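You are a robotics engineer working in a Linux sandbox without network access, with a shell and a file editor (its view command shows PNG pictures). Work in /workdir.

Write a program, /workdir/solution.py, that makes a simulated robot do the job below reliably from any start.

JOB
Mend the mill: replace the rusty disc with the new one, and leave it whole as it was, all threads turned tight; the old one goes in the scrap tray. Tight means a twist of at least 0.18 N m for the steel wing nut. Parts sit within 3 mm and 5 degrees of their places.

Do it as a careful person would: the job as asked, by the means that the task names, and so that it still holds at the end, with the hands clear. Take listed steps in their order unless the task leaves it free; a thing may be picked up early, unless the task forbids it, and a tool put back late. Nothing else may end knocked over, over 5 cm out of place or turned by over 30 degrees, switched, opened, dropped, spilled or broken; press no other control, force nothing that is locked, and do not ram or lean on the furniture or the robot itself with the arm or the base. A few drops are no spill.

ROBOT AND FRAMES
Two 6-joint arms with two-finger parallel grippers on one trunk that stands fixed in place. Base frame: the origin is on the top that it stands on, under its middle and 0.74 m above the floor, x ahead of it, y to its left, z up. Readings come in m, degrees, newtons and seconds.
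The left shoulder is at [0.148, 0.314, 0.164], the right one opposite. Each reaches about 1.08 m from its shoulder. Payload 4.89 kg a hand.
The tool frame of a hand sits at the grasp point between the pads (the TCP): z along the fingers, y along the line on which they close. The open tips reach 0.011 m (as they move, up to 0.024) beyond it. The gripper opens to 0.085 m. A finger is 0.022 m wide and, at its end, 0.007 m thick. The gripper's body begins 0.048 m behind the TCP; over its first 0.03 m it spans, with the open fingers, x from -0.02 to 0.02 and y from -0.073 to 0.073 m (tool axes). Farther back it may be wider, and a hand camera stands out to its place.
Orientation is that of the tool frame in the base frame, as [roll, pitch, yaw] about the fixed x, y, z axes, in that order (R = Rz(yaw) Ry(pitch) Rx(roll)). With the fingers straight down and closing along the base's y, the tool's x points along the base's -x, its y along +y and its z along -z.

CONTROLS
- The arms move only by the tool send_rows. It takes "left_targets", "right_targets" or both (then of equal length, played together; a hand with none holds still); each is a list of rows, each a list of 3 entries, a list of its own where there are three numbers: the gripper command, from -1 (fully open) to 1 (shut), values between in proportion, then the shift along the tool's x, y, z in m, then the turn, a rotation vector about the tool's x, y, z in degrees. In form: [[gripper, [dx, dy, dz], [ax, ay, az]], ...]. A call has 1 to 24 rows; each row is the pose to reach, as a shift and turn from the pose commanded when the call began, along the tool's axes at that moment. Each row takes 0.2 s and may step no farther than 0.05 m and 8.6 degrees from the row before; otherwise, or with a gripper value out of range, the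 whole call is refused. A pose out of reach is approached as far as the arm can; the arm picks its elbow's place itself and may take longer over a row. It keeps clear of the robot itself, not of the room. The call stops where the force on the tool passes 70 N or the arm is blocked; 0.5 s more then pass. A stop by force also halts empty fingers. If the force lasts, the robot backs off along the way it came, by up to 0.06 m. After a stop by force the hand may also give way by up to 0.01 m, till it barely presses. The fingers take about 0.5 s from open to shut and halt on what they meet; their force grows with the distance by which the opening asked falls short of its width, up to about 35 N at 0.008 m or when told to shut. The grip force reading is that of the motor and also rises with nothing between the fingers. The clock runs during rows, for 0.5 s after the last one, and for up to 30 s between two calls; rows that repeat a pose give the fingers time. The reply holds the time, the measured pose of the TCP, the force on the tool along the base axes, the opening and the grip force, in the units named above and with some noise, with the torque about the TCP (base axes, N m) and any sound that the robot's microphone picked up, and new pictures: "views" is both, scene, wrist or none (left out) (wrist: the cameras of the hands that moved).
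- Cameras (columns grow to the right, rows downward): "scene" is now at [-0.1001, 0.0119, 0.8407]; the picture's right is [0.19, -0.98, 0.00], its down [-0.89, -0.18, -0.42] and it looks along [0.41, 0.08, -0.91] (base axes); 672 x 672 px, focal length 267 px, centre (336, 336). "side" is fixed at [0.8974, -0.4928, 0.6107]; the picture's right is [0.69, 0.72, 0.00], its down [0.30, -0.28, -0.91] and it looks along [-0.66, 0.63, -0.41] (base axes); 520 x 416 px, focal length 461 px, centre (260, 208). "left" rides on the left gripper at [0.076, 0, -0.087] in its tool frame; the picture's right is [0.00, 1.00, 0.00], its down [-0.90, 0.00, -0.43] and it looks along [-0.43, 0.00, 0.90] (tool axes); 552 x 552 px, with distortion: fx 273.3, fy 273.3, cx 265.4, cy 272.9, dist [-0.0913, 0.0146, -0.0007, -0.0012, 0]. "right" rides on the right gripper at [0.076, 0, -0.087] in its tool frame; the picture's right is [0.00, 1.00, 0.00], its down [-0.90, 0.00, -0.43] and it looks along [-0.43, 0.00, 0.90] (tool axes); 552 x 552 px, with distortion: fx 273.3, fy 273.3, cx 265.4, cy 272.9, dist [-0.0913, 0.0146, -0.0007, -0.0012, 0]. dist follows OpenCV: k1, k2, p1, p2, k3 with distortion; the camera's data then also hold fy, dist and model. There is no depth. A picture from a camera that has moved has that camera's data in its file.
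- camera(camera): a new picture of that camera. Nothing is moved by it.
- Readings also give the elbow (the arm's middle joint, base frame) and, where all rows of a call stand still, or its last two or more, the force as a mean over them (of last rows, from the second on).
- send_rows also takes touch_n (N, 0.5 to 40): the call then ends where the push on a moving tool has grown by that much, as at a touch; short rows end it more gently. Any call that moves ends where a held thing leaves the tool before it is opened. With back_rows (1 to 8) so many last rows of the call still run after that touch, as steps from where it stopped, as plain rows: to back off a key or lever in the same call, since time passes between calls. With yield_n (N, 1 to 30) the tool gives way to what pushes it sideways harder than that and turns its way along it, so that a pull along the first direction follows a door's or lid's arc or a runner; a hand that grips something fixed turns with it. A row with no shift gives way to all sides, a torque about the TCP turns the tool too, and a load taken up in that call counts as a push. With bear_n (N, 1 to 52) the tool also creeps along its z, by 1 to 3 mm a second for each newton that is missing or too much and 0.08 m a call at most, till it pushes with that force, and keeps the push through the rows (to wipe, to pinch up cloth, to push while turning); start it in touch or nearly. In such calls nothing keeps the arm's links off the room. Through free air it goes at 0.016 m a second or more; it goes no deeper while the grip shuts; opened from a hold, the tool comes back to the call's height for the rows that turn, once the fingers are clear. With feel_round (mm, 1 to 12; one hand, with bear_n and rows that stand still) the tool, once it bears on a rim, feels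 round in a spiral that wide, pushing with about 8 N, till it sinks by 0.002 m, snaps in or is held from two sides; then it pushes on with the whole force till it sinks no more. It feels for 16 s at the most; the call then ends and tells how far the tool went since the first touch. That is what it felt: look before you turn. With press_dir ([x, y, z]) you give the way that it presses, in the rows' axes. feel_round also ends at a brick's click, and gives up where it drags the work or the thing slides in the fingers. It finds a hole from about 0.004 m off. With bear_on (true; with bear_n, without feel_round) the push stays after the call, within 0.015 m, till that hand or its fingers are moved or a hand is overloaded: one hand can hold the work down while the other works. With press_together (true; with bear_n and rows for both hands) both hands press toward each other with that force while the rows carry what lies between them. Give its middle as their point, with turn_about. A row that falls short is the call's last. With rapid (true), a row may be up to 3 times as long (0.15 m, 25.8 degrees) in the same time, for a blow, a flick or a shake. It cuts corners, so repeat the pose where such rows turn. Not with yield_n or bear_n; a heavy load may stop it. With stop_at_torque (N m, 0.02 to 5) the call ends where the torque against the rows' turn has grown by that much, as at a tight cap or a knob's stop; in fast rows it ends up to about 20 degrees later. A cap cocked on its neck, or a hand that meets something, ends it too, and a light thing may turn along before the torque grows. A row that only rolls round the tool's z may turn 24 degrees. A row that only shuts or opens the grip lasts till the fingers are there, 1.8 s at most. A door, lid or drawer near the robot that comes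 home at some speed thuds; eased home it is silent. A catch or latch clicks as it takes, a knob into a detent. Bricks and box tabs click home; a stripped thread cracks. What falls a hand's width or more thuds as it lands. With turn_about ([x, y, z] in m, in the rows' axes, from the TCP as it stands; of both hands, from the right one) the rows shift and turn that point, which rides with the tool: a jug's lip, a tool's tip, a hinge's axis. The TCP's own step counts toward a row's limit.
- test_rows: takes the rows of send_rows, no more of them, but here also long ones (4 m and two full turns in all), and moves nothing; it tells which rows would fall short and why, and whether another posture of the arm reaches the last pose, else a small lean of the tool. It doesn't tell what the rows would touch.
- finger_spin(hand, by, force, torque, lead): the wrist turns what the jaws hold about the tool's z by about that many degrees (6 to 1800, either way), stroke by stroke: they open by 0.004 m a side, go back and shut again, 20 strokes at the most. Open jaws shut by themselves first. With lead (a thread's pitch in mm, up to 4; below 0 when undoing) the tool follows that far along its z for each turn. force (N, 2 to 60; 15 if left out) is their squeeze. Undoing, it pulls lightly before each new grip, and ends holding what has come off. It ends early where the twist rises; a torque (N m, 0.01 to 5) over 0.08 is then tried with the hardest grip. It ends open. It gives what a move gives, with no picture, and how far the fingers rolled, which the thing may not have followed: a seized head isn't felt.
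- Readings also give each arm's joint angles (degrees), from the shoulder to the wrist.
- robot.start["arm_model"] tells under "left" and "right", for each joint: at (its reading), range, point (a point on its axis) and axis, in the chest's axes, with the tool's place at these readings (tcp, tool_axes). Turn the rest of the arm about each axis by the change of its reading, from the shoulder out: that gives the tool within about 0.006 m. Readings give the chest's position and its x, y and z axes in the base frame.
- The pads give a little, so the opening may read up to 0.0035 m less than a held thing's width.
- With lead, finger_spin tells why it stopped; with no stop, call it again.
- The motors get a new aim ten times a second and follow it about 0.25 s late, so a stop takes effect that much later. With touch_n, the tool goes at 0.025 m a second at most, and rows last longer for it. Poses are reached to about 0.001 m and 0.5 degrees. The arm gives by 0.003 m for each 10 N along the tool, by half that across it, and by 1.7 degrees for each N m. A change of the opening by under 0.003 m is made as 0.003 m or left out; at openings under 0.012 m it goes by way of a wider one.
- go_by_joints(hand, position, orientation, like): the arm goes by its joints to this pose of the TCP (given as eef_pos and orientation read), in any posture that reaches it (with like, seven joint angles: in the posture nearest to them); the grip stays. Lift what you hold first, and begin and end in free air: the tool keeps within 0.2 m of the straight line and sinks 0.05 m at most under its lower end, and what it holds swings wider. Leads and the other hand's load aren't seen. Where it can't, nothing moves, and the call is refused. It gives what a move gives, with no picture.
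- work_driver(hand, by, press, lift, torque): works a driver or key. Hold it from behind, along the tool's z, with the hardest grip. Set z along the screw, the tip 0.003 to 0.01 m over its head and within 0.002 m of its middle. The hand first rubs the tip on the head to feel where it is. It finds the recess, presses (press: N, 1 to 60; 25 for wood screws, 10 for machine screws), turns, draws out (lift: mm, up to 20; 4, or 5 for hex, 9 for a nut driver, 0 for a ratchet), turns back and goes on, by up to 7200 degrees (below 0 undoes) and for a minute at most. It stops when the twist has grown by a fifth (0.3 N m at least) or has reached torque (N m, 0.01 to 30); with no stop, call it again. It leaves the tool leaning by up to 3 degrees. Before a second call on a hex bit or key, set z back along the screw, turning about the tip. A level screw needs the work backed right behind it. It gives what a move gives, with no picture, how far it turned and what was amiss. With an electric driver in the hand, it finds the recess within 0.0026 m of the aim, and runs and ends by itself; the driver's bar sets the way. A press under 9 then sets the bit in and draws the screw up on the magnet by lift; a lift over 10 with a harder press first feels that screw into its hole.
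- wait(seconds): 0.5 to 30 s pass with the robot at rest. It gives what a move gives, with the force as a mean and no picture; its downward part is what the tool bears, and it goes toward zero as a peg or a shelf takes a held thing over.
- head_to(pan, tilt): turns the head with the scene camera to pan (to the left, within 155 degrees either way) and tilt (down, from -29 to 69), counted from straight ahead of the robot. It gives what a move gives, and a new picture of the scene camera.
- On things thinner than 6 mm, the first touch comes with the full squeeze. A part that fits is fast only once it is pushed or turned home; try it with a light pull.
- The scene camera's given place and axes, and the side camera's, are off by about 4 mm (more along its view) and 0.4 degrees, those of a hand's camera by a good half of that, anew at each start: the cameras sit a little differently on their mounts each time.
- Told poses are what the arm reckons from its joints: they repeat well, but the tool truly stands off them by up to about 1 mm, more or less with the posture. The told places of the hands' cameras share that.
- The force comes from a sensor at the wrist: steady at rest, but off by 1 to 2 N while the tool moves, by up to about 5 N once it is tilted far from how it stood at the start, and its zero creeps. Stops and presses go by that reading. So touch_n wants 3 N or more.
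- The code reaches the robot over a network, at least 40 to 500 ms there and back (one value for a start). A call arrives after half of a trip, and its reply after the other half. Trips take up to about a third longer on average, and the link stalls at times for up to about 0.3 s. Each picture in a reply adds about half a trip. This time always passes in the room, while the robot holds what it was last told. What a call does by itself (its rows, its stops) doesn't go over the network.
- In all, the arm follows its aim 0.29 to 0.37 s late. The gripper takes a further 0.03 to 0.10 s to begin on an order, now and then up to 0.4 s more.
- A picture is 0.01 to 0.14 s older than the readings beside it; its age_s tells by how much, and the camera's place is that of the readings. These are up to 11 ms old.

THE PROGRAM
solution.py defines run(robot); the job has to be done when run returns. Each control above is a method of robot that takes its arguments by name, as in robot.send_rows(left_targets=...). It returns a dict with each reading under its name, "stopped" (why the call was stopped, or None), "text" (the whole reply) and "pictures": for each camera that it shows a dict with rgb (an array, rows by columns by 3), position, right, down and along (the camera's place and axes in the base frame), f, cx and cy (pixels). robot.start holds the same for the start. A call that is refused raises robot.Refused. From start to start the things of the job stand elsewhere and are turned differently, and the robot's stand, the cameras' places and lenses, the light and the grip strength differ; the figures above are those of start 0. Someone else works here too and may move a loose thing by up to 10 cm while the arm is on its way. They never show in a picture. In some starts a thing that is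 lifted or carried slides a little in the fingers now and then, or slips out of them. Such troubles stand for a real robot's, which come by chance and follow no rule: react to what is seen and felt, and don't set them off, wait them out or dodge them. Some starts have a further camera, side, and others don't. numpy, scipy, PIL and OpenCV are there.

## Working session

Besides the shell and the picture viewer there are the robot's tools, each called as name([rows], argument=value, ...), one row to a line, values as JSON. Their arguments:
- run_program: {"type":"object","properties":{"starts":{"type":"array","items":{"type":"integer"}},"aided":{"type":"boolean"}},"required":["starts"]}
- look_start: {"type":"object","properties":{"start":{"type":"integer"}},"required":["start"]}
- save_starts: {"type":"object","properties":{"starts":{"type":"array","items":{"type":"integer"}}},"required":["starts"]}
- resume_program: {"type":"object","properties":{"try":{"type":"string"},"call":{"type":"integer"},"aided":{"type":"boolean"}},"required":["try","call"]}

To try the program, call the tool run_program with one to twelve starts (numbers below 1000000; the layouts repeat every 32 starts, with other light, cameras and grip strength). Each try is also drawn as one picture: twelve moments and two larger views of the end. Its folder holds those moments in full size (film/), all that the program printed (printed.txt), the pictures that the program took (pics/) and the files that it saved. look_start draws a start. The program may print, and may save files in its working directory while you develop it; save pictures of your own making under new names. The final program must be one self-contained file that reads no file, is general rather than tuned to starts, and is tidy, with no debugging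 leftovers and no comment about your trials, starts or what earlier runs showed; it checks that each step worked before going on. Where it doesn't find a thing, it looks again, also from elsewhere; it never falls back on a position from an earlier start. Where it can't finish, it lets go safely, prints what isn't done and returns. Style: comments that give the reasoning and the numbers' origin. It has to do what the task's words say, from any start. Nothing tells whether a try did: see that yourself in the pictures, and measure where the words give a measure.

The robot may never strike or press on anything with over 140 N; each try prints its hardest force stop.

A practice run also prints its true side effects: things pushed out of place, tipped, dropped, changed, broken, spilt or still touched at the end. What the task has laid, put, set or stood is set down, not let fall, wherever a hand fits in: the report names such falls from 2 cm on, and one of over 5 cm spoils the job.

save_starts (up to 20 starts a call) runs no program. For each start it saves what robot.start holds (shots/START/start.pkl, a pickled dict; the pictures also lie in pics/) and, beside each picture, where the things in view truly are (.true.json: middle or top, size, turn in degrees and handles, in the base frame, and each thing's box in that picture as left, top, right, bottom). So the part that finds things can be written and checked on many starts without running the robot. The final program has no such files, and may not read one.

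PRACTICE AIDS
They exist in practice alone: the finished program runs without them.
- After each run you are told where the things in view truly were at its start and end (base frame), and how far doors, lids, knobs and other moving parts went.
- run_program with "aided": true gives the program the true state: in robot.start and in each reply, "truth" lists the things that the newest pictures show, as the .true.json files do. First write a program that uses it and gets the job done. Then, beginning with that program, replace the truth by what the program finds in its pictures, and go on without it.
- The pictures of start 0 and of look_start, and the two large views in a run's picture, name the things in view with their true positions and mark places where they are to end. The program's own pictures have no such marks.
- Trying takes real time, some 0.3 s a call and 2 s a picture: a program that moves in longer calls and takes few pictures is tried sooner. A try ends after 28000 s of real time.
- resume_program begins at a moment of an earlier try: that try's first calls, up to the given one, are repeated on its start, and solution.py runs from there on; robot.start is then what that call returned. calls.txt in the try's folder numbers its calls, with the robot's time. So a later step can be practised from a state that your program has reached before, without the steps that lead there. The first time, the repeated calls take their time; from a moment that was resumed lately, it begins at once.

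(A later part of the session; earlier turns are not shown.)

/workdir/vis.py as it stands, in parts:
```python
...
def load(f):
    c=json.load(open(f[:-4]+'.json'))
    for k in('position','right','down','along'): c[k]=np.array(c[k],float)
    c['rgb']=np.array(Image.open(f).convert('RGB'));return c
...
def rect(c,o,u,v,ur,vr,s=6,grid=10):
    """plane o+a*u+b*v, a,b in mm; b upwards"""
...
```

```bash
cd /workdir && cat src/3_hand.py && cat t_pawl.py && cat mock.py && cat build.sh
```

```text
# ---------------------------------------------------------------- moving a hand

class Link:
    """The robot, with its newest readings and the solids that stand round it."""

    def __init__(self, robot):
        self.robot, self.latest = robot, robot.start
        self.things = {}                               # name -> list of solids
        self.hands = {name: Hand(self, name) for name in ("left", "right")}

    def call(self, control, **arguments):
        try:
            self.latest = getattr(self.robot, control)(**arguments)
        except self.robot.Refused as refusal:
            raise Trouble(f"the robot refused a move ({refusal})") from None
        return self.latest


class Hand:
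    """One arm with its gripper and camera."""

    def __init__(self, link, name):
        self.link, self.name, self.arm = link, name, Arm(link.latest, name)
        self.aim = self.pose                           # the pose commanded last; rows count from it
        self.opening = FULL_WIDTH                      # the width commanded last
        self.load = None                               # balls round what it holds, in the tool frame
        self.camera = CAMERA

    def reading(self, name):
        return np.array(self.link.latest[f"{self.name}_{name}"], float)

    @property
    def pose(self):
        return pose(self.reading("eef_pos"),
                    Rotation.from_euler("xyz", self.reading("orientation"), degrees=True).as_matrix())

    @property
    def joints(self):
        return np.delete(self.reading("joint angles"), 2)

    @property
    def width(self):
        return float(self.reading("width"))

    @property
    def other(self):
        return next(hand for hand in self.link.hands.values() if hand is not self)

    def room(self, width=None, load=None, without=()):
        """A function that gives the gap round this arm for postures, as things stand now."""
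        balls = gripper_balls(self.width if width is None else width)
        if load is not None:
            balls = np.vstack([balls, load])
        body = post_solids() + self.other.arm.solids(self.other.joints, self.other.width)
        things = [solid for name, solids in self.link.things.items() if name not in without for solid in solids]
        return lambda joints: self.arm.room(joints, balls, body, things)

    def gaps(self, poses, **what):
        """The gap round the arm for an array of tool poses, in that array's shape."""
        poses = np.asarray(poses)
        joints, room = self.arm.solve(poses), self.room(**what)
        parts = [room(joints[first:first + 500]) for first in range(0, len(joints), 500)]
        return np.concatenate(parts).reshape(poses.shape[:-2])

    def send(self, poses, **options):
        """Play the poses as rows. Tells whether a stop that was asked for ended them early."""
        for first in range(0, len(poses), 24):
            part, back = poses[first:first + 24], inverse(self.aim)
            grip = 1 - 2 * self.opening / FULL_WIDTH
            rows = [[grip, (back @ p)[:3, 3].tolist(), twist(back @ p).tolist()] for p in part]
            reply = self.link.call("send_rows", **{f"{self.name}_targets": rows}, **options)
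            why = reply["stopped"] or ("a pose was out of reach" if "out of reach" in reply["text"] else "")
            self.aim = self.pose if why else part[-1]
            if self.load is not None and ("left the tool" in why or self.width < 2 * MM):
                self.load = None
                raise Dropped("a part slipped out of the fingers")
            if any(word in why for word in ("its limit", "blocked", "out of reach")):
                raise Trouble(why)
            if why:
                return True
        return False

    def line(self, goal, step=0.015, **options):
        return self.send(straight(self.aim, goal, step), **options)

    def move(self, by, step=0.015, **options):
        return self.line(pose(by) @ self.aim, step, **options)

    def grip(self, width):
        self.opening = width
        self.send([self.aim])

    def travel(self, goal, without=()):
        """Go to a pose through free air, on a planned way."""
        room = self.room(load=self.load, without=without)
        start, end = self.arm.solve([self.aim, goal])
        way = None
        if room(end)[0] > 0:
            way = plan(self.joints if np.isnan(start[0]) else start, end, room, self.arm.limits)
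        if way is None:
            raise Trouble(f"no free way was found for the {self.name} arm")
        # The arm lags and so cuts corners: rows are no longer than the gap round it allows.
        way = np.vstack([between(a, b, 2 * MM) for a, b in zip(way, way[1:])])
        tools, stride = self.arm.tools(way), np.clip(room(way), 0.015, 0.042)
        poses, last = [self.aim], way[0]
        for joints, tool, most in zip(way, tools, stride):
            step = inverse(poses[-1]) @ tool
            if (norm(step[:3, 3]) > most or norm(twist(step)) > 7.0
                    or norm((joints - last) * SWEEP) > 1.5 * most):
                poses.append(tool)
                last = joints
        self.send(poses[1:] + straight(poses[-1], goal, 0.045, 8.4))
        self.settle()

    def settle(self):
        """In free air, take out what the tool is off its aim, so that errors don't add up."""
        goal, off = self.aim, inverse(self.aim) @ self.pose
        if norm(off[:3, 3]) > 0.8 * MM or norm(twist(off)) > 0.5:
            self.aim = self.pose
            self.line(goal)

    def wrench(self, about=None):
        """Force and torque on the tool at rest, the torque about a point (else the TCP)."""
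        self.send([self.aim] * 2)
        force, torque = self.reading("wrist_force"), self.reading("ft_torque")
        if about is not None:
            torque = torque + np.cross(self.pose[:3, 3] - about, force)
        return force, torque


import numpy as np,sys
def sim(LOOP,w,dx,dz,tau,L,mu,th0,loops=3,sub=16,th=7.0):
    """vectorised; angle th: 0 up, growing toward -a. returns advance of last loop, min lever, hub gap"""
    P=np.array(LOOP,float);n=len(P);t=np.arange(loops*n*sub+1)/sub
    cmd=np.stack([np.interp(t,np.arange(loops*n+1),np.r_[np.tile(P[:,k],loops),P[0,k]]) for k in(0,1)],1)
    off=np.stack([dx,dz],1);p=cmd[0]+off;ang=np.radians(th0).copy();lev=np.full(len(dx),99.);hub=lev.copy();marks=[]
    R=np.array([[-th,0,0,60],[-13,0,6,60],[w,w+th,0,60],[w,w+13,6,60]],float)
    FC=np.array([[-th,0],[0,0],[-13,6],[w,0],[w+th,0],[w+13,6]],float)
    def contact(p,ang):
        e=np.stack([-np.sin(ang),np.cos(ang)],1);f=np.stack([-np.cos(ang),-np.sin(ang)],1)
        C=np.stack([s*L[:,None]*e+k*2*f for s in(1,-1) for k in(1,-1)],1)   # n,4,2
        Q=(C-p[:,None])[:,:,None]
        d=np.stack([Q[...,0]-R[:,0],R[:,1]-Q[...,0],Q[...,1]-R[:,2]],-1)   # n,4,4,3
        k=d.argmin(-1);pen1=d.min(-1).reshape(len(p),-1);N1=np.array([[-1.,0],[1,0],[0,-1]])[k].reshape(len(p),-1,2);C1=np.repeat(C,4,1)
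        F=p[:,None]+FC;u=(F*e[:,None]).sum(-1);v=(F*f[:,None]).sum(-1)
        d1=L[:,None]-abs(u);d2=2-abs(v);pen2=np.minimum(d1,d2)
        N2=np.where((d1<d2)[...,None],-np.sign(u)[...,None]*e[:,None],-np.sign(v)[...,None]*f[:,None])
        pen=np.c_[pen1,pen2];N=np.concatenate([N1,N2],1);Cc=np.concatenate([C1,F],1);i=pen.argmax(1);j=np.arange(len(p))
        return pen[j,i],N[j,i],Cc[j,i]
    cr=lambda a,b:a[:,0]*b[:,1]-a[:,1]*b[:,0]
    for i in range(1,len(cmd)):
        v=(cmd[i]+off-p)*(1-np.exp(-0.2/sub/tau));p=p+v
        for it in range(2):
            pen,N,C=contact(p,ang);m=pen>0;arm=cr(C,N);dth=np.where(m,pen/np.where(abs(arm)<1,np.sign(arm)+1e-9,arm),0)
            if it==0:
                T=np.stack([-N[:,1],N[:,0]],1);slip=(v*T).sum(1)-dth*cr(C,T)
                l=np.sign(arm)*(arm+mu*np.tanh(slip/(0.1*np.linalg.norm(v,axis=1)+1e-9))*cr(C,T))/np.hypot(1,mu)
                lev=np.where(m&(pen>0.02),np.minimum(lev,l),lev)
            ang=ang+np.clip(dth,-.2,.2)
        for r in R:
            hub=np.minimum(hub,np.hypot(np.maximum(np.maximum(p[:,0]+r[0],-p[:,0]-r[1]),0),np.maximum(p[:,1]+r[2],0))-6.75)
        if i%(n*sub)==0: marks.append(np.degrees(ang))
    return marks[-1]-marks[-2],lev,hub,marks[-1]
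def report(LOOP,w,mu=0.7):
    g=np.arange(-4,4.1,1);DX,DZ=np.meshgrid(g,g[::-1]);dx,dz=DX.ravel(),DZ.ravel();o=np.ones(len(dx))
    out=[]
    for tau in(0.05,0.2):
        a,l,h,m=sim(LOOP,w,dx,dz,tau*o[:,None],17.5*o,mu,0*o)
        s=np.where(abs(a-180)>5,'  X',np.where(h<0,'  h',[f'{min(x,99):3.0f}' for x in l]));out.append(s.reshape(DX.shape));print('tau',tau,'end angle',m[len(m)//2]%180)
    for r1,r2 in zip(*out): print(''.join(r1),'   |',''.join(r2))
if __name__=='__main__':
    report([(-26,14),(-12,13),(-13,0),(-10,-8),(-5.5,-12),(-9,-3),(-13,9),(-29,10),(-39,12),(-46,8),(-48,4),(-44,12)],36)
    report([(-16,4),(-24,9),(-34,11.5),(-43,10),(-48,6),(-40,12),(-24,13),(-10.5,12),(-10.5,2),(-10.5,-8),(-10,-13),(-11,-4)],33)
"""Kinematic stand-in for the robot, for checking plans offline."""
import pickle,glob,json,numpy as np
from scipy.spatial.transform import Rotation as Rot
def truths(s):
    th={}
    for f in sorted(glob.glob(f'/workdir/shots/{s}/pics/*.true.json')):
        for t in json.load(open(f))['things']:
            if 'nut' not in t['name']: th[t['name']]=t
    return th
class Mock:
    class Refused(Exception): pass
    def __init__(s,n,ns):
        s.start=pickle.load(open(f'/workdir/shots/{n}/start.pkl','rb'));s.d=dict(s.start);s.ns=ns;s.t=0;s.calls=0
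        s.arm={h:ns['Arm'](s.start,h) for h in('left','right')}
        s.T={h:ns['pose'](s.d[h+'_eef_pos'],Rot.from_euler('xyz',s.d[h+'_orientation'],degrees=True).as_matrix()) for h in s.arm}
    def send_rows(s,**k):
        s.d=dict(s.d);s.calls+=1
        for h in s.arm:
            rows=k.get(h+'_targets')
            if not rows: continue
            assert len(rows)<=24
            T0=s.T[h];prev=T0
            for g,p,r in rows:
                T=T0@s.ns['pose'](p,Rot.from_rotvec(np.radians(r)).as_matrix());D=np.linalg.inv(prev)@T
                if np.linalg.norm(D[:3,3])>.05 or np.linalg.norm(s.ns['twist'](D))>8.6: raise s.Refused('step')
                prev=T
            s.T[h]=T;s.t+=.2*len(rows)+.9
            lim=s.arm[h].limits.copy();s.arm[h].limits=lim+[-4,4];q=s.arm[h].solve(T)[0];s.arm[h].limits=lim
            s.d[h+'_eef_pos']=T[:3,3].tolist();s.d[h+'_orientation']=Rot.from_matrix(T[:3,:3]).as_euler('xyz',degrees=True).tolist()
            s.d[h+'_joint angles']=np.insert(q,2,0).tolist();s.d[h+'_width']=(1-g)*.0425
        s.d['time_s']=round(s.t,1);s.d['stopped']=None;s.d['text']='';return s.d
    def test_rows(s,**k): return {'text':''}
    def camera(s,**k): return s.d
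if __name__=='__main__':
    import sys,time
    ns={};exec(open('/workdir/solution.py').read(),ns)
    for n in sys.argv[1:]:
        t=time.time();m=Mock(int(n),ns);ns['run'](m);print('start',n,'robot s',m.t,'calls',m.calls,'cpu',round(time.time()-t,1))
#!/bin/bash
# build.sh [extra files]: concatenates the modules into solution.py
cd /workdir; cat "$@" > solution.py; python3 -m py_compile solution.py && wc -l solution.py
```

```bash
cd /workdir && cat lib0.py && cat vis.py mont.py tab.py && ls runs | tail -30 && ls shots | tr '\n' ' ' && ls shots/3/pics
```

```text
import numpy as np, time, json, pickle
from scipy.spatial.transform import Rotation as Rot
np.set_printoptions(precision=4,suppress=True,linewidth=200)
def frame(z,x):
    z=np.array(z,float);z/=np.linalg.norm(z);x=np.array(x,float);x-=z*(x@z);x/=np.linalg.norm(x)
    return np.column_stack([x,np.cross(z,x),z])
def rpy(R): return Rot.from_matrix(R).as_euler('xyz',degrees=True).tolist()
def rv(v): return Rot.from_rotvec(np.radians(np.array(v,float))).as_matrix()
class H:
    def __init__(s,robot,hand):
        s.r=robot;s.h=hand;s.g=-1.0;s.sync(robot.start)
    def sync(s,d):
        s.d=d;s.p=np.array(d[s.h+'_eef_pos'],float);s.R=Rot.from_euler('xyz',d[s.h+'_orientation'],degrees=True).as_matrix()
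    def row(s,p,R,g=None):
        return [float(s.g if g is None else g),(s.R.T@(np.array(p)-s.p)).tolist(),np.degrees(Rot.from_matrix(s.R.T@R).as_rotvec()).tolist()]
    def test(s,*poses):
        return s.r.test_rows(**{s.h+'_targets':[s.row(p,R) for p,R in poses]})
    def go(s,p,R=None,g=None,step=0.03,ang=8,**kw):
        p=np.array(p,float);R=s.R if R is None else R
        if g is not None: s.g=g
        w=Rot.from_matrix(s.R.T@R).as_rotvec()
        n=max(1,int(np.ceil(np.linalg.norm(p-s.p)/step)),int(np.ceil(np.degrees(np.linalg.norm(w))/ang)))
        P=[(s.p+(p-s.p)*i/n,s.R@Rot.from_rotvec(w*i/n).as_matrix()) for i in range(1,n+1)]
        while P:
            c,P=P[:24],P[24:]
            k=dict(kw)
            if P: k.pop('views',None)
            d=s.r.send_rows(**{s.h+'_targets':[s.row(a,b) for a,b in c]},**k)
            s.d=d
            if d['stopped']:
                print('STOPPED',d['stopped'][:70]);s.sync(d);return d
            s.p,s.R=c[-1]
        e=np.linalg.norm(np.array(d[s.h+'_eef_pos'])-s.p)
        if 'out of reach' in d['text']:
            print('SHORT',[l for l in d['text'].split('\n') if 'out of reach' in l]);s.sync(d)
        return d
    def joints(s,p,R,like=None):
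        kw={} if like is None else {'like':list(map(float,like))}
        d=s.r.go_by_joints(hand=s.h,position=list(map(float,p)),orientation=rpy(R),**kw)
        s.sync(d);return d
    def show(s,tag='',q=False):
        d=s.d;h=s.h
        print(tag,'t',d['time_s'],'p',d[h+'_eef_pos'],d[h+'_orientation'],'F',d[h+'_wrist_force'],'T',d[h+'_ft_torque'],'w',d[h+'_width'],d[h+'_grasp_force'],d[h+'_joint angles'] if q else '',(d['stopped'] or '')[:80],extra(d) or '')
import warnings; warnings.filterwarnings('ignore')
CAMP=np.array([0.076,0,-0.087]); CAMR=np.array([[0,1,0],[-0.9028,0,-0.43],[-0.43,0,0.9028]]).T
def campose(pos,target,up):
    """tool pose for a camera at pos looking at target, picture's up towards 'up'"""
    a=np.array(target,float)-pos;a/=np.linalg.norm(a);d=-np.array(up,float);d-=a*(d@a);d/=np.linalg.norm(d)
    Rc=np.column_stack([np.cross(d,a),d,a]);R=Rc@CAMR.T
    u,_,vt=np.linalg.svd(R);R=u@vt
    return np.array(pos)-R@CAMP,R

STD=('time_s','left_','right_','chest','head pan','pictures')
def extra(d): return [l[:300] for l in d['text'].split('\n') if not l.startswith(STD) and 'joints allow' not in l and not l.startswith(('truth','stop'))]
def truth(d,name):
    t=d.get('truth') or []
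    if isinstance(t,dict): t=t.get('things',[])
    return [(x.get('centre'),x.get('yaw'),x.get('tilt'),x.get('foot_top_z')) for x in t if name in x['name']]
def path(h,P,**kw):
    while P:
        c,P=P[:24],P[24:]
        d=h.r.send_rows(**{h.h+'_targets':[h.row(*a) for a in c]},**kw);h.d=d
        if d['stopped'] or 'out of reach' in d['text']:
            print('STOP',(d['stopped'] or str(extra(d)))[:200]);h.sync(d);return d
        h.p,h.R=np.array(c[-1][0]),c[-1][1]
        if len(c[-1])>2: h.g=c[-1][2]
    return d
LOOP=[(-12,13),(-13,0),(-10,-8),(-5.5,-12),(-9,-3),(-13,9),(-29,10),(-39,12),(-46,8),(-48,4),(-44,12),(-26,14)]
def pawl(h,c,u,R,s,sign=1,n=1,w=36,**kw):
    """c: nut base centre when tight; s: advance; sign=1 undo"""
    up=-R[:,2];er=np.cross(up,u)*sign
    P=[]
    for k in range(n):
        for a,z in LOOP[1:]+LOOP[:1]:
            P.append((c+u*(0.0205+s+sign*0.0005*k)+er*(a+w/2)/1e3+up*(z+23.3)/1e3,R))
    return path(h,P,**kw)
def pawl_start(c,u,R,s,sign=1,w=36,z=13):
    up=-R[:,2];er=np.cross(up,u)*sign
    return c+u*(0.0205+s)+er*(-12+w/2)/1e3+up*(z+23.3)/1e3
def grip(u,beta,phi=0,up=np.array([0,0,1.])):
    up=rv(u*phi)@up;b=np.radians(beta)
    return frame(-(np.cos(b)*u+np.sin(b)*up),-np.sin(b)*u+np.cos(b)*up)
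import numpy as np, json, cv2, glob
from PIL import Image, ImageDraw
def load(f):
    c=json.load(open(f[:-4]+'.json'))
    for k in('position','right','down','along'): c[k]=np.array(c[k],float)
    c['rgb']=np.array(Image.open(f).convert('RGB'));return c
def proj(c,P):
    Q=np.asarray(P,float)-c['position'];z=Q@c['along'];x=Q@c['right']/z;y=Q@c['down']/z
    if 'dist' in c:
        k1,k2,p1,p2,k3=c['dist'];r=x*x+y*y;f=1+k1*r+k2*r*r
        x,y=x*f+2*p1*x*y+p2*(r+2*x*x),y*f+p1*(r+2*y*y)+2*p2*x*y
    return np.stack([c['cx']+c['f']*x,c['cy']+c['f']*y],-1)
def rect(c,o,u,v,ur,vr,s=6,grid=10):
    """plane o+a*u+b*v, a,b in mm; b upwards"""
    a=np.arange(ur[0]*s,ur[1]*s)/s;b=np.arange(vr[1]*s,vr[0]*s,-1)/s
    A,B=np.meshgrid(a,b);P=np.array(o)+A[...,None]*np.array(u)/1e3+B[...,None]*np.array(v)/1e3
    m=(proj(c,P)-0.5).astype(np.float32)
    im=cv2.remap(c['rgb'],m[...,0],m[...,1],cv2.INTER_CUBIC)
    I=Image.fromarray(im);d=ImageDraw.Draw(I,'RGBA')
    for g in range(int(np.ceil(ur[0]/grid))*grid,ur[1],grid):
        x=(g-ur[0])*s;d.line([x,0,x,I.height],fill=(0,255,255,70));d.text((x+2,2),str(g),fill=(0,255,255))
    for g in range(int(np.ceil(vr[0]/grid))*grid,vr[1],grid):
        y=(vr[1]-g)*s;d.line([0,y,I.width,y],fill=(0,255,255,70));d.text((2,y+1),str(g),fill=(0,255,255))
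    return I
def hcat(ims,cols=None):
    cols=cols or len(ims);w=max(i.width for i in ims);h=max(i.height for i in ims)
    M=Image.new('RGB',(w*cols,h*((len(ims)+cols-1)//cols)))
    for k,i in enumerate(ims): M.paste(i,(k%cols*w,k//cols*h))
    return M
import sys
from PIL import Image, ImageDraw
def mont(files,out,cols,w,labels=None):
    ims=[Image.open(f).convert('RGB') for f in files]
    h=max(int(i.height*w/i.width) for i in ims)
    rows=(len(ims)+cols-1)//cols
    M=Image.new('RGB',(cols*w,rows*h))
    for k,i in enumerate(ims):
        i=i.resize((w,int(i.height*w/i.width)),Image.LANCZOS)
        ImageDraw.Draw(i).text((3,3),labels[k] if labels else files[k][-28:],fill=(0,255,0))
        M.paste(i,((k%cols)*w,(k//cols)*h))
    M.save(out)
if __name__=='__main__':
    mont(sys.argv[4:],sys.argv[1],int(sys.argv[2]),int(sys.argv[3]))
import pickle, json, glob, sys, numpy as np
for s in map(int,sys.argv[1:]):
    d=pickle.load(open(f'shots/{s}/start.pkl','rb'))
    th={}
    for f in sorted(glob.glob(f'shots/{s}/pics/*.true.json')):
        for t in json.load(open(f))['things']:
            th[t['name']]=t
    p=d['pictures']['scene']
    g=lambda n:(th[n].get('centre',th[n].get('top'))[:2],th[n].get('yaw')) if n in th else None
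    print(s,s%32,'side' in d['pictures'],d.get('head pan, tilt'),'cam',np.round(p['position'],2),int(p['f']),'yoke',g('mill yoke'),'new',g('new disc')and g('new disc')[0],'tray',g('nix scrap'),'leaf',g('leaflet'),d['pictures']['right']['rgb'].shape[0],d['pictures']['right']['f'])
002_start1
005_start7
006_start0
007_start0
008_start0
009_start0
009_start32
009_start64
010_start0
010_start32
010_start7
011_start0
011_start32
012_start7
012_start9
013_start0
014_start0
015_start0
016_start0
017_start0
018_start0
019_start0
020_start0
021_start0
022_start7
023_start7
0 1 10 1000 1001 1002 11 12 123456 128 13 14 15 16 160 17 18 19 2 20 21 22 23 24 25 26 27 28 29 3 30 31 32 33 34 38 4 4321 5 50003 50004 51 6 64 65 7 777777 8 83 9 96 999999 000_left.json
000_left.png
000_left.true.json
000_right.json
000_right.png
000_right.true.json
000_scene.json
000_scene.png
000_scene.true.json
000_side.json
000_side.png
000_side.true.json
```

View /workdir/start0/pics/000_side.png

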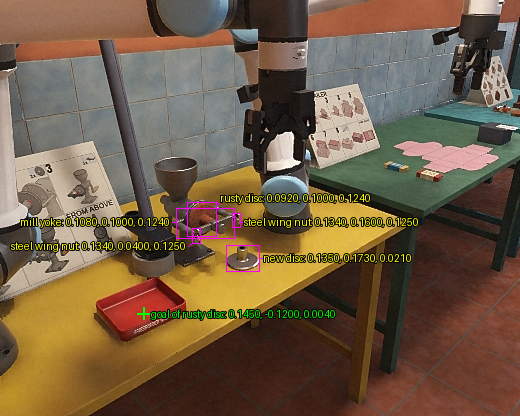

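View /workdir/start0/pics/000_right.png

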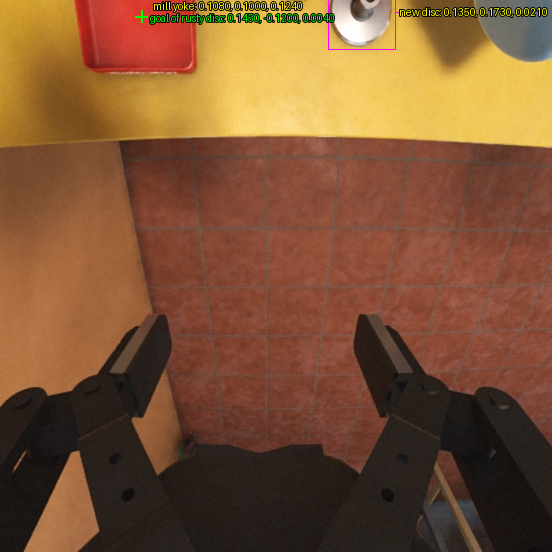

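```bash
cd /workdir && python3 tab.py $(seq 0 31) | cut -c1-220 && python3 mont.py v/m1.png 4 420 $(for s in 1 2 3 4 5 8 13 17 19 22 26 30; do echo shots/$s/pics/000_scene.png; done)
```

```text
0 0 True [11.2, 65.1] cam [-0.1   0.01  0.84] 266 yoke ([0.108, 0.1], 0.0) new [0.135, 0.173] tray ([0.145, -0.12], 87.0) leaf None 552 273.3
1 1 True None cam [0.45 0.23 1.11] 820 yoke ([0.092, 0.0], 180.0) new [0.109, -0.244] tray ([0.093, 0.232], -56.0) leaf ([0.376, 0.277], -73.0) 552 273.3
2 2 True None cam [ 0.27 -0.06  1.16] 494 yoke ([0.092, -0.1], 180.0) new [0.057, -0.188] tray ([0.168, 0.08], -84.0) leaf ([0.373, 0.174], -91.0) 552 273.3
3 3 True None cam [-0.15  0.07  1.08] 624 yoke ([0.092, 0.1], 180.0) new [0.325, 0.02] tray ([0.038, 0.191], -73.0) leaf ([0.426, 0.418], -90.0) 552 273.3
4 4 True None cam [ 0.03 -0.05  1.29] 509 yoke ([0.093, -0.1], -180.0) new [0.301, -0.201] tray ([0.209, 0.169], -94.0) leaf None 552 273.3
5 5 True None cam [-0.01  0.06  1.13] 591 yoke ([0.092, 0.0], 180.0) new [0.1, -0.12] tray ([0.068, 0.186], -85.0) leaf ([0.474, 0.348], -109.0) 552 273.3
6 6 True None cam [-0.27 -0.18  1.44] 838 yoke None new None tray None leaf ([0.434, 0.243], -87.0) 552 273.3
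7 7 True None cam [ 0.21 -0.16  1.18] 645 yoke ([0.092, 0.0], 180.0) new [0.175, -0.233] tray ([0.063, 0.211], -77.0) leaf ([0.355, 0.242], -105.0) 552 273.3
8 8 True None cam [ 0.26 -0.11  1.26] 773 yoke ([0.093, -0.1], -180.0) new [0.265, -0.275] tray ([0.069, 0.159], -130.0) leaf ([0.414, 0.13], -103.0) 552 273.3
9 9 True None cam [ 0.15 -0.25  1.15] 715 yoke ([0.092, 0.0], 180.0) new [0.121, -0.167] tray ([0.047, 0.234], -126.0) leaf ([0.392, 0.259], -89.0) 552 273.3
10 10 True None cam [-0.11 -0.12  1.16] 626 yoke ([0.093, 0.0], 180.0) new [0.164, -0.099] tray ([0.005, 0.23], -99.0) leaf ([0.367, 0.296], -70.0) 552 273.3
11 11 True None cam [-0.31  0.16  1.4 ] 923 yoke ([0.092, 0.0], 180.0) new [0.043, -0.166] tray ([0.124, 0.234], -84.0) leaf ([0.403, 0.245], -93.0) 552 273.3
12 12 True None cam [0.19 0.11 1.21] 603 yoke ([0.093, -0.1], -180.0) new [0.202, -0.274] tray ([0.109, 0.156], -95.0) leaf ([0.423, 0.138], -86.0) 552 273.3
13 13 True None cam [ 0.23 -0.24  1.19] 872 yoke ([0.092, 0.1], 180.0) new [0.228, -0.031] tray ([0.046, 0.236], -51.0) leaf ([0.459, 0.321], -96.0) 552 273.3
14 14 True None cam [-0.15  0.04  1.2 ] 718 yoke ([0.093, -0.1], -180.0) new [0.209, -0.222] tray ([0.185, 0.146], -91.0) leaf ([0.439, 0.266], -87.0) 552 273.3
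15 15 True None cam [ 0.2  -0.23  1.18] 770 yoke ([0.092, 0.0], 180.0) new [0.087, -0.189] tray ([0.081, 0.198], -108.0) leaf ([0.355, 0.341], -87.0) 552 273.3
16 16 True None cam [0.39 0.18 1.21] 549 yoke ([0.092, 0.1], 180.0) new [0.109, -0.128] tray ([0.086, 0.211], -114.0) leaf ([0.354, 0.406], -82.0) 552 273.3
17 17 True None cam [ 0.25 -0.06  1.19] 663 yoke ([0.093, -0.05], -180.0) new [0.259, -0.176] tray ([0.04, 0.149], -95.0) leaf ([0.449, 0.222], -96.0) 552 273.3
18 18 True None cam [-0.14 -0.11  1.17] 497 yoke ([0.092, 0.0], 180.0) new [0.06, -0.262] tray ([0.163, 0.164], -83.0) leaf ([0.461, 0.312], -91.0) 552 273.3
19 19 True None cam [ 0.23 -0.05  1.25] 514 yoke ([0.092, 0.05], 180.0) new [0.024, -0.115] tray ([0.066, 0.153], -81.0) leaf ([0.372, 0.379], -97.0) 552 273.3
20 20 True None cam [ 0.26 -0.15  1.22] 677 yoke ([0.093, -0.05], -180.0) new [0.25, -0.291] tray ([0.133, 0.13], -84.0) leaf ([0.448, 0.228], -89.0) 552 273.3
21 21 True None cam [-0.12  0.06  1.12] 615 yoke ([0.092, 0.0], 180.0) new [0.088, -0.115] tray ([0.159, 0.134], -96.0) leaf ([0.402, 0.28], -103.0) 552 273.3
22 22 True None cam [-0.03  0.01  1.23] 528 yoke ([0.092, 0.0], 180.0) new [0.03, -0.12] tray None leaf ([0.368, 0.323], -102.0) 552 273.3
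23 23 True None cam [0.05 0.08 1.22] 597 yoke ([0.092, 0.0], 180.0) new [0.118, -0.238] tray ([0.138, 0.22], -97.0) leaf ([0.357, 0.311], -92.0) 552 273.3
24 24 True None cam [-0.11 -0.03  1.11] 680 yoke ([0.092, 0.0], 180.0) new [0.179, -0.194] tray ([0.157, 0.179], -124.0) leaf ([0.406, 0.235], -79.0) 552 273.3
25 25 True None cam [ 0.13 -0.09  1.22] 502 yoke ([0.092, 0.0], 180.0) new [0.138, -0.163] tray ([0.055, 0.181], -114.0) leaf ([0.356, 0.352], -78.0) 552 273.3
26 26 True None cam [-0.01  0.05  1.22] 539 yoke ([0.092, 0.0], 180.0) new [0.312, -0.107] tray ([0.032, 0.175], -129.0) leaf ([0.371, 0.309], -86.0) 552 273.3
27 27 True None cam [ 0.39 -0.08  1.12] 653 yoke ([0.092, 0.0], 180.0) new [0.243, -0.153] tray ([0.158, 0.227], -84.0) leaf ([0.431, 0.354], -101.0) 552 273.3
28 28 True None cam [0.21 0.14 1.2 ] 519 yoke ([0.092, 0.0], 180.0) new [0.24, -0.219] tray ([0.174, 0.269], -80.0) leaf ([0.429, 0.261], -78.0) 552 273.3
29 29 True None cam [ 0.   -0.07  1.24] 536 yoke ([0.092, 0.1], 180.0) new [0.263, 0.0] tray ([0.103, 0.268], -84.0) leaf ([0.38, 0.365], -80.0) 552 273.3
30 30 True None cam [-0.09 -0.22  1.11] 617 yoke ([0.093, 0.0], 180.0) new [0.063, -0.128] tray ([0.072, 0.179], -85.0) leaf ([0.375, 0.251], -72.0) 552 273.3
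31 31 True None cam [ 0.04 -0.06  1.11] 542 yoke ([0.092, 0.0], -180.0) new [0.169, -0.115] tray ([0.059, 0.191], -98.0) leaf ([0.421, 0.235], -85.0) 552 273.3
```

View /workdir/v/m1.png

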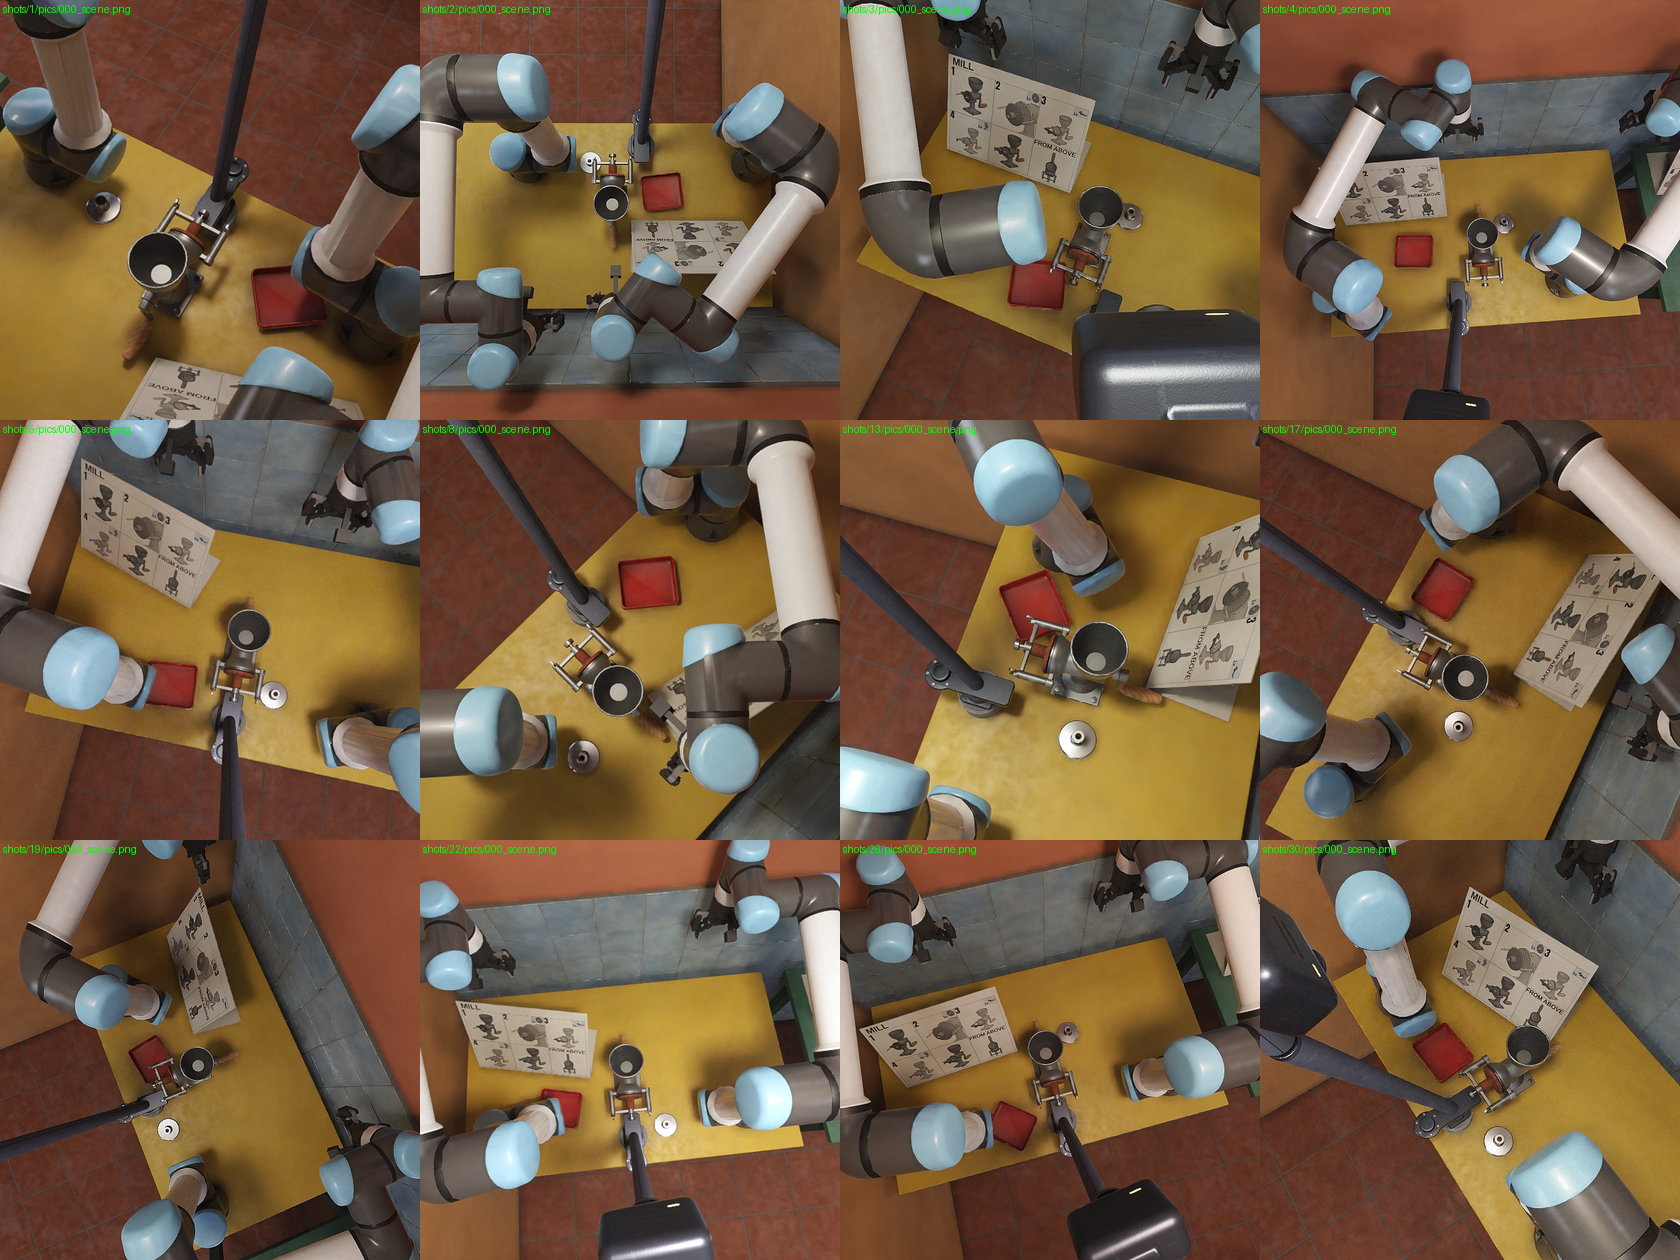

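```bash
cd /workdir && ls runs/006_start0/pics runs/015_start0/pics runs/016_start0/pics runs/018_start0/pics runs/020_start0/pics | grep -v json | tr '\n' ' '; python3 mont.py v/m2.png 4 420 $(ls runs/006_start0/pics/*.png | head -12)
```

```text
runs/006_start0/pics: 000_left.png 000_right.png 000_scene.png 000_side.png 006_right.png 010_right.png 013_right.png 017_right.png 020_right.png 024_right.png 027_right.png 031_right.png 034_right.png 040_right.png 043_right.png 047_right.png 051_right.png 054_right.png  runs/015_start0/pics: 000_left.png 000_right.png 000_scene.png 000_side.png 005_right.png 067_right.png 068_right.png 070_right.png 071_right.png 073_right.png 074_right.png 076_right.png 077_right.png 079_right.png 080_right.png 081_right.png 083_right.png 084_right.png 085_right.png 087_right.png 088_right.png 089_right.png  runs/016_start0/pics: 060_right.png 061_right.png 066_right.png 068_right.png 081_right.png 091_right.png  runs/018_start0/pics: 137_right.png 141_right.png 165_right.png  runs/020_start0/pics: 089_left.png 090_left.png 091_left.png 097_left.png 100_left.png 103_left.png 105_left.png 
```

View /workdir/v/m2.png

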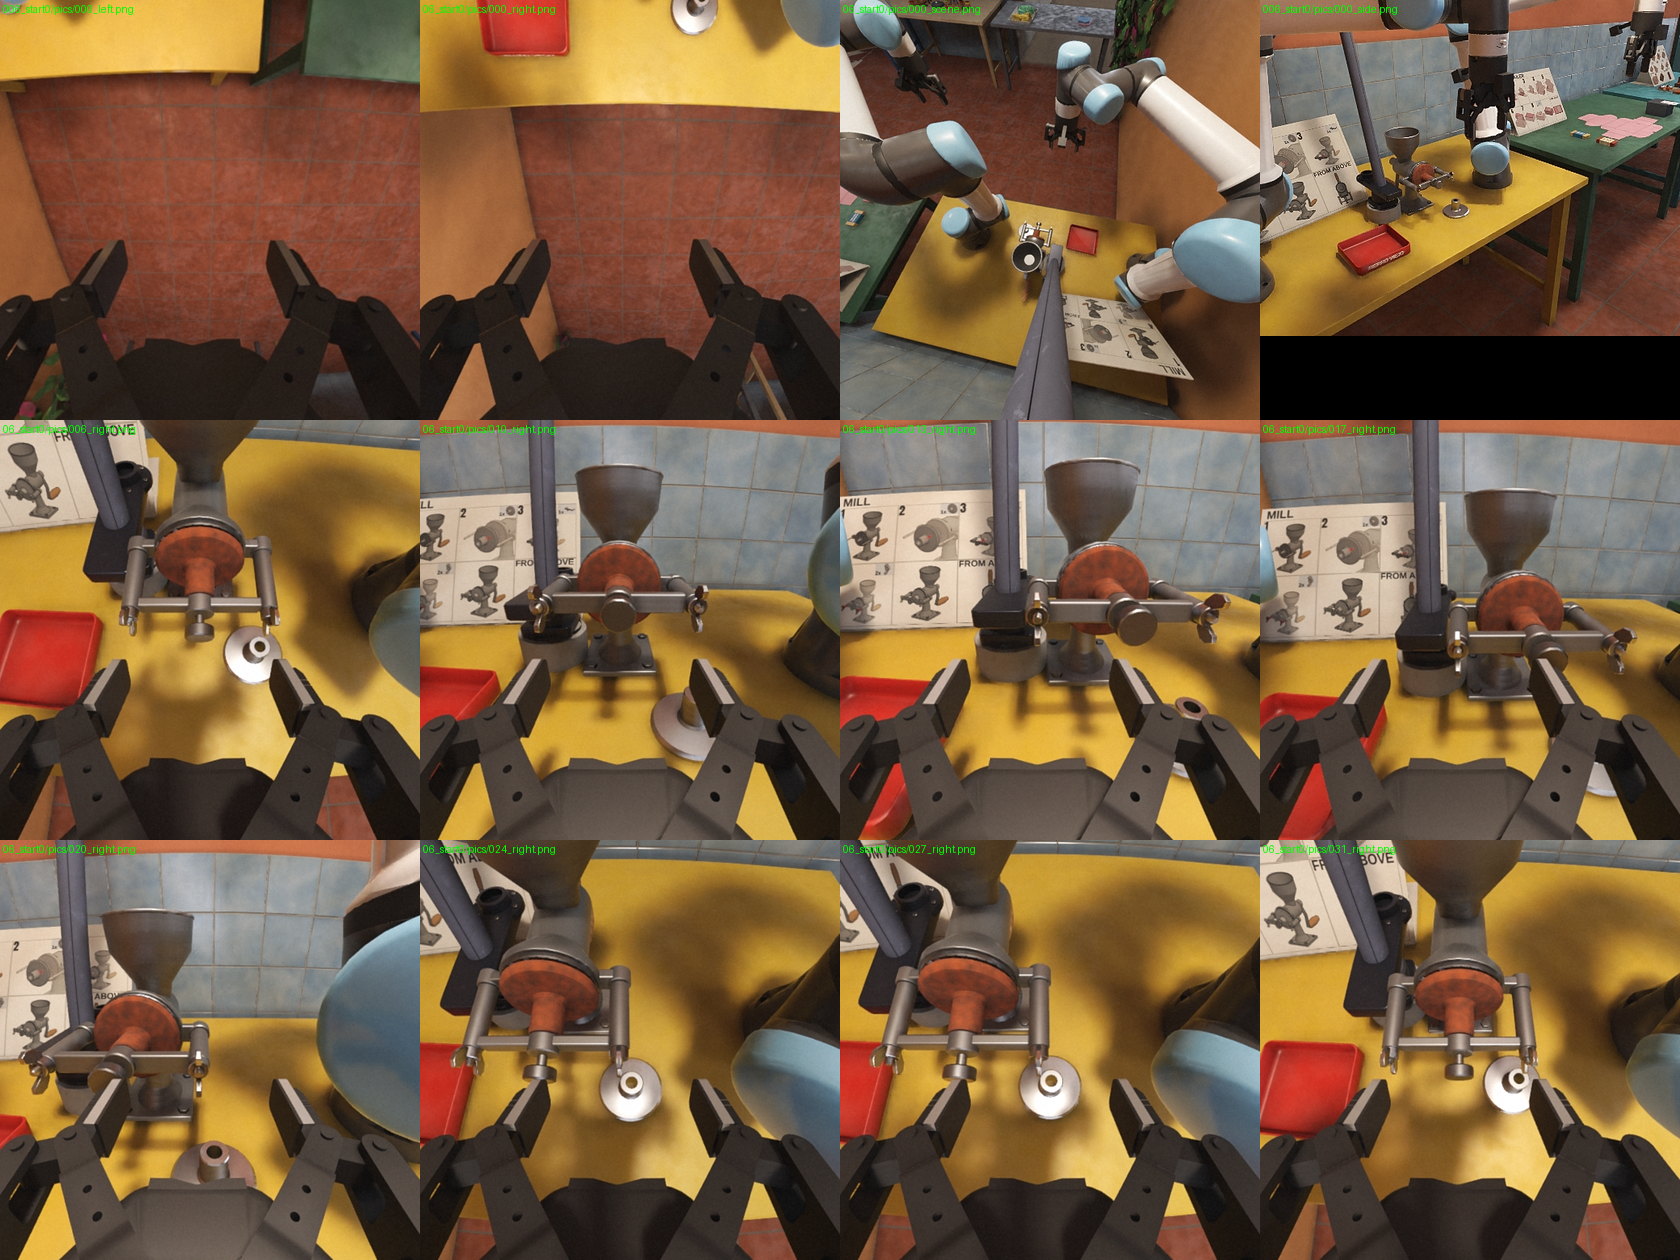

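```bash
cd /workdir && python3 mont.py v/m2.png 4 420 runs/006_start0/pics/{034,040,043,047,051,054}_right.png runs/016_start0/pics/*.png; cat e10.py | head -70; ls v | tr '\n' ' '
```

```text
def grip(u,beta,phi=0,up=np.array([0,0,1.])):
    up=rv(u*phi)@up;b=np.radians(beta)
    return frame(-(np.cos(b)*u+np.sin(b)*up),-np.sin(b)*u+np.cos(b)*up)
def run(robot):
    r=H(robot,'right');r.g=1-36/42.5
    u=np.array([1.,0,0]);c=np.array([0.124,0.04,0.125])
    R0=frame([0,0,-1],[1,0,0])
    def st(tag,f0=0):
        d=r.d;n=[(x[0],x[1],x[2],x[3]) for x in truth(d,'nut') if x[0][1]<0.1]
        print(tag,d['right_eef_pos'],d['right_width'],(np.array(d['right_wrist_force'])-f0).round(1),d['right_ft_torque'],n,(d['stopped'] or '')[:60]);return n
    r.go(r.p+[0,0,0.06]);r.go([0.17,0.04,0.23],frame([0,0,-1],[0,-1,0]))
    R=grip(u,75);p=c+u*(0.006+0.0225)-R[:,2]*0.007
    r.go(p-R[:,2]*0.05,R,g=1-44/42.5);r.go(p,views='wrist');st('at')
    f0=np.array(r.d['right_wrist_force'])
    r.go(p,g=1,views='wrist');st('shut',f0)
    for s in (1,2,4,7,12,20):
        r.go(p+u*s/1e3,views='wrist' if s in(7,20) else 'none');st(s,f0)
    for s in (10,7,5,3,2,1,0,-0.5,-1,-1.5):
        r.go(p+u*s/1e3);st(s,f0)
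    r.go(r.p,g=1-36/42.5,views='wrist');st('open',f0)
    R=grip(u,90);r.go(r.p+[0,0,0.03],R)
    s=0.006
    r.go(pawl_start(c,u,R,s,-1))
    for k in range(4):
        pawl(r,c,u,R,s,-1);n=st(k);s=n[0][0][0]-0.134
    r.go(r.p,views='wrist')
a.png leaf.png m1.png m2.png z13.png 
```

View /workdir/v/m2.png

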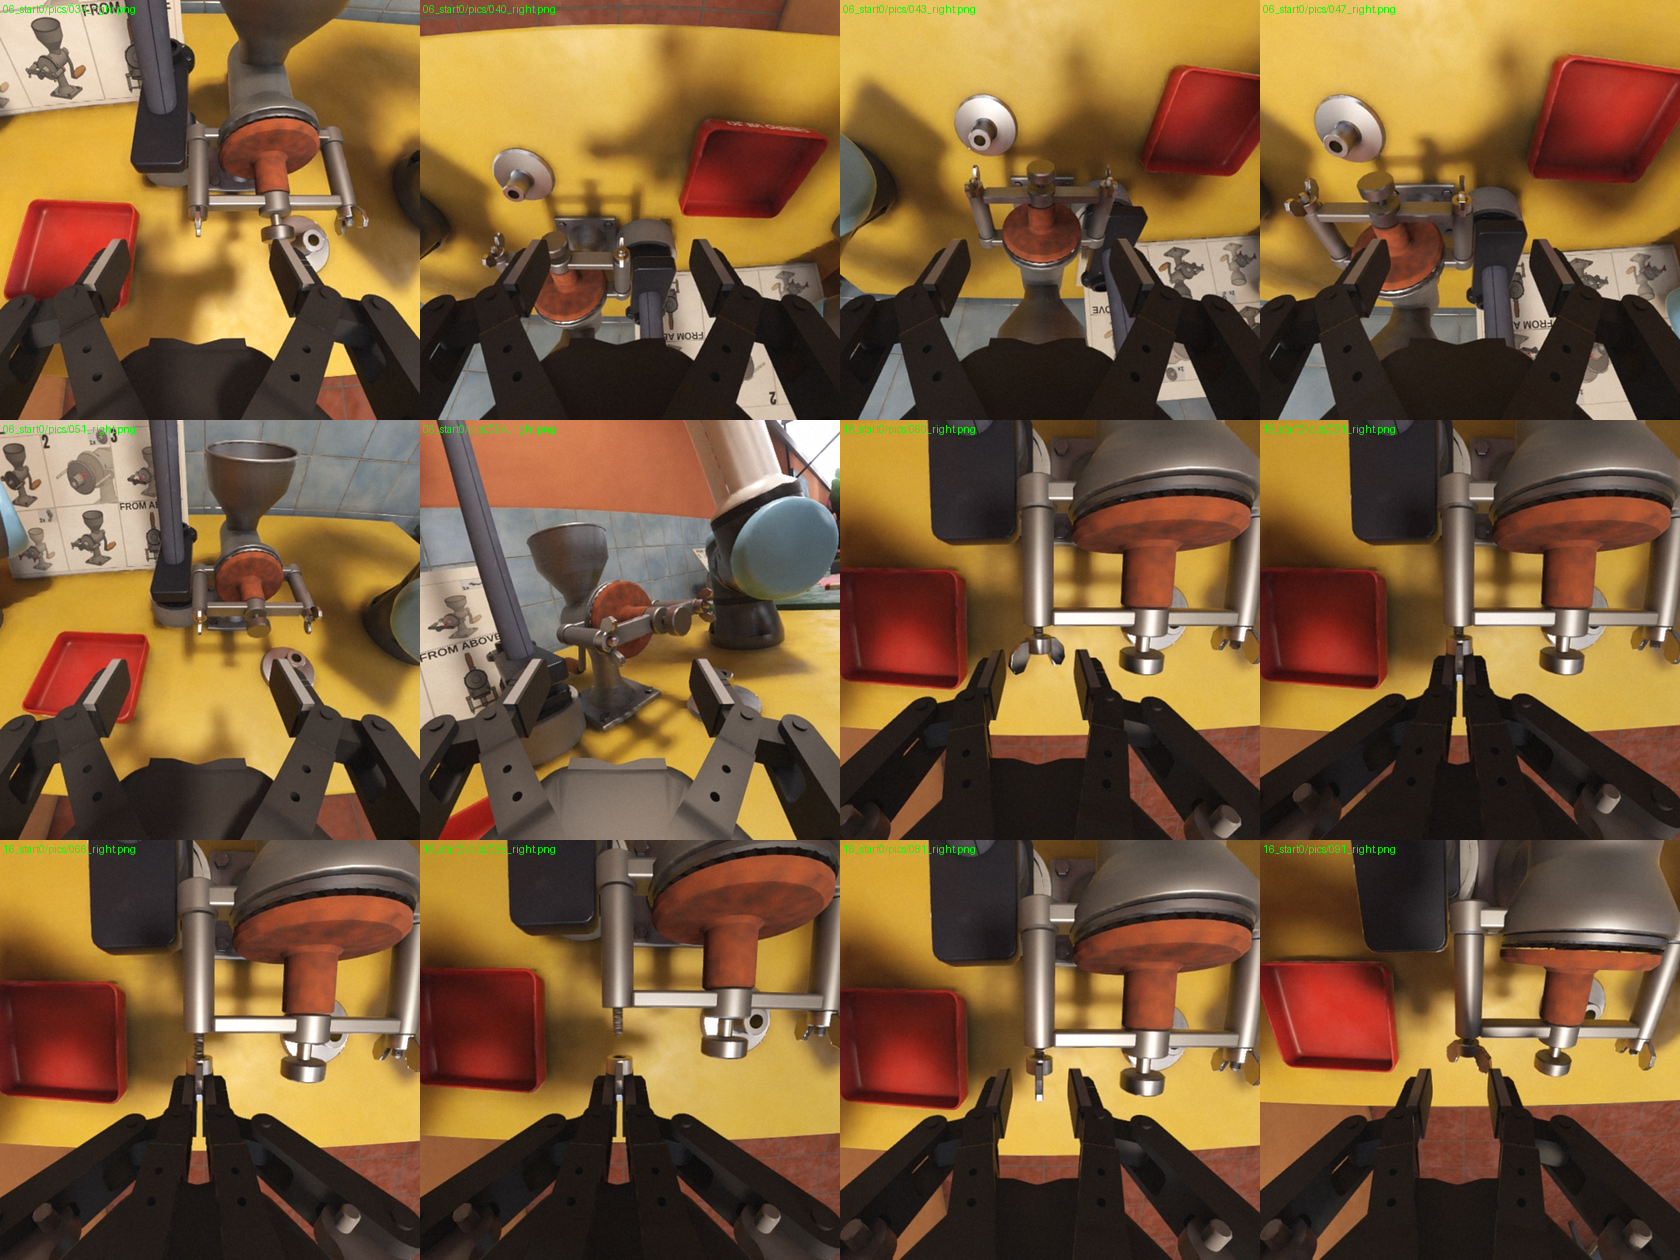

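```bash
cd /workdir && python3 -c "
from vis import *
c=load('runs/016_start0/pics/060_right.png')
a=rect(c,[0.1,0.04,0.125],[0,1,0],[-1,0,0],(-30,100),(-60,70),s=8)
a.save('v/a.png')"
```

```text
(no output)
```

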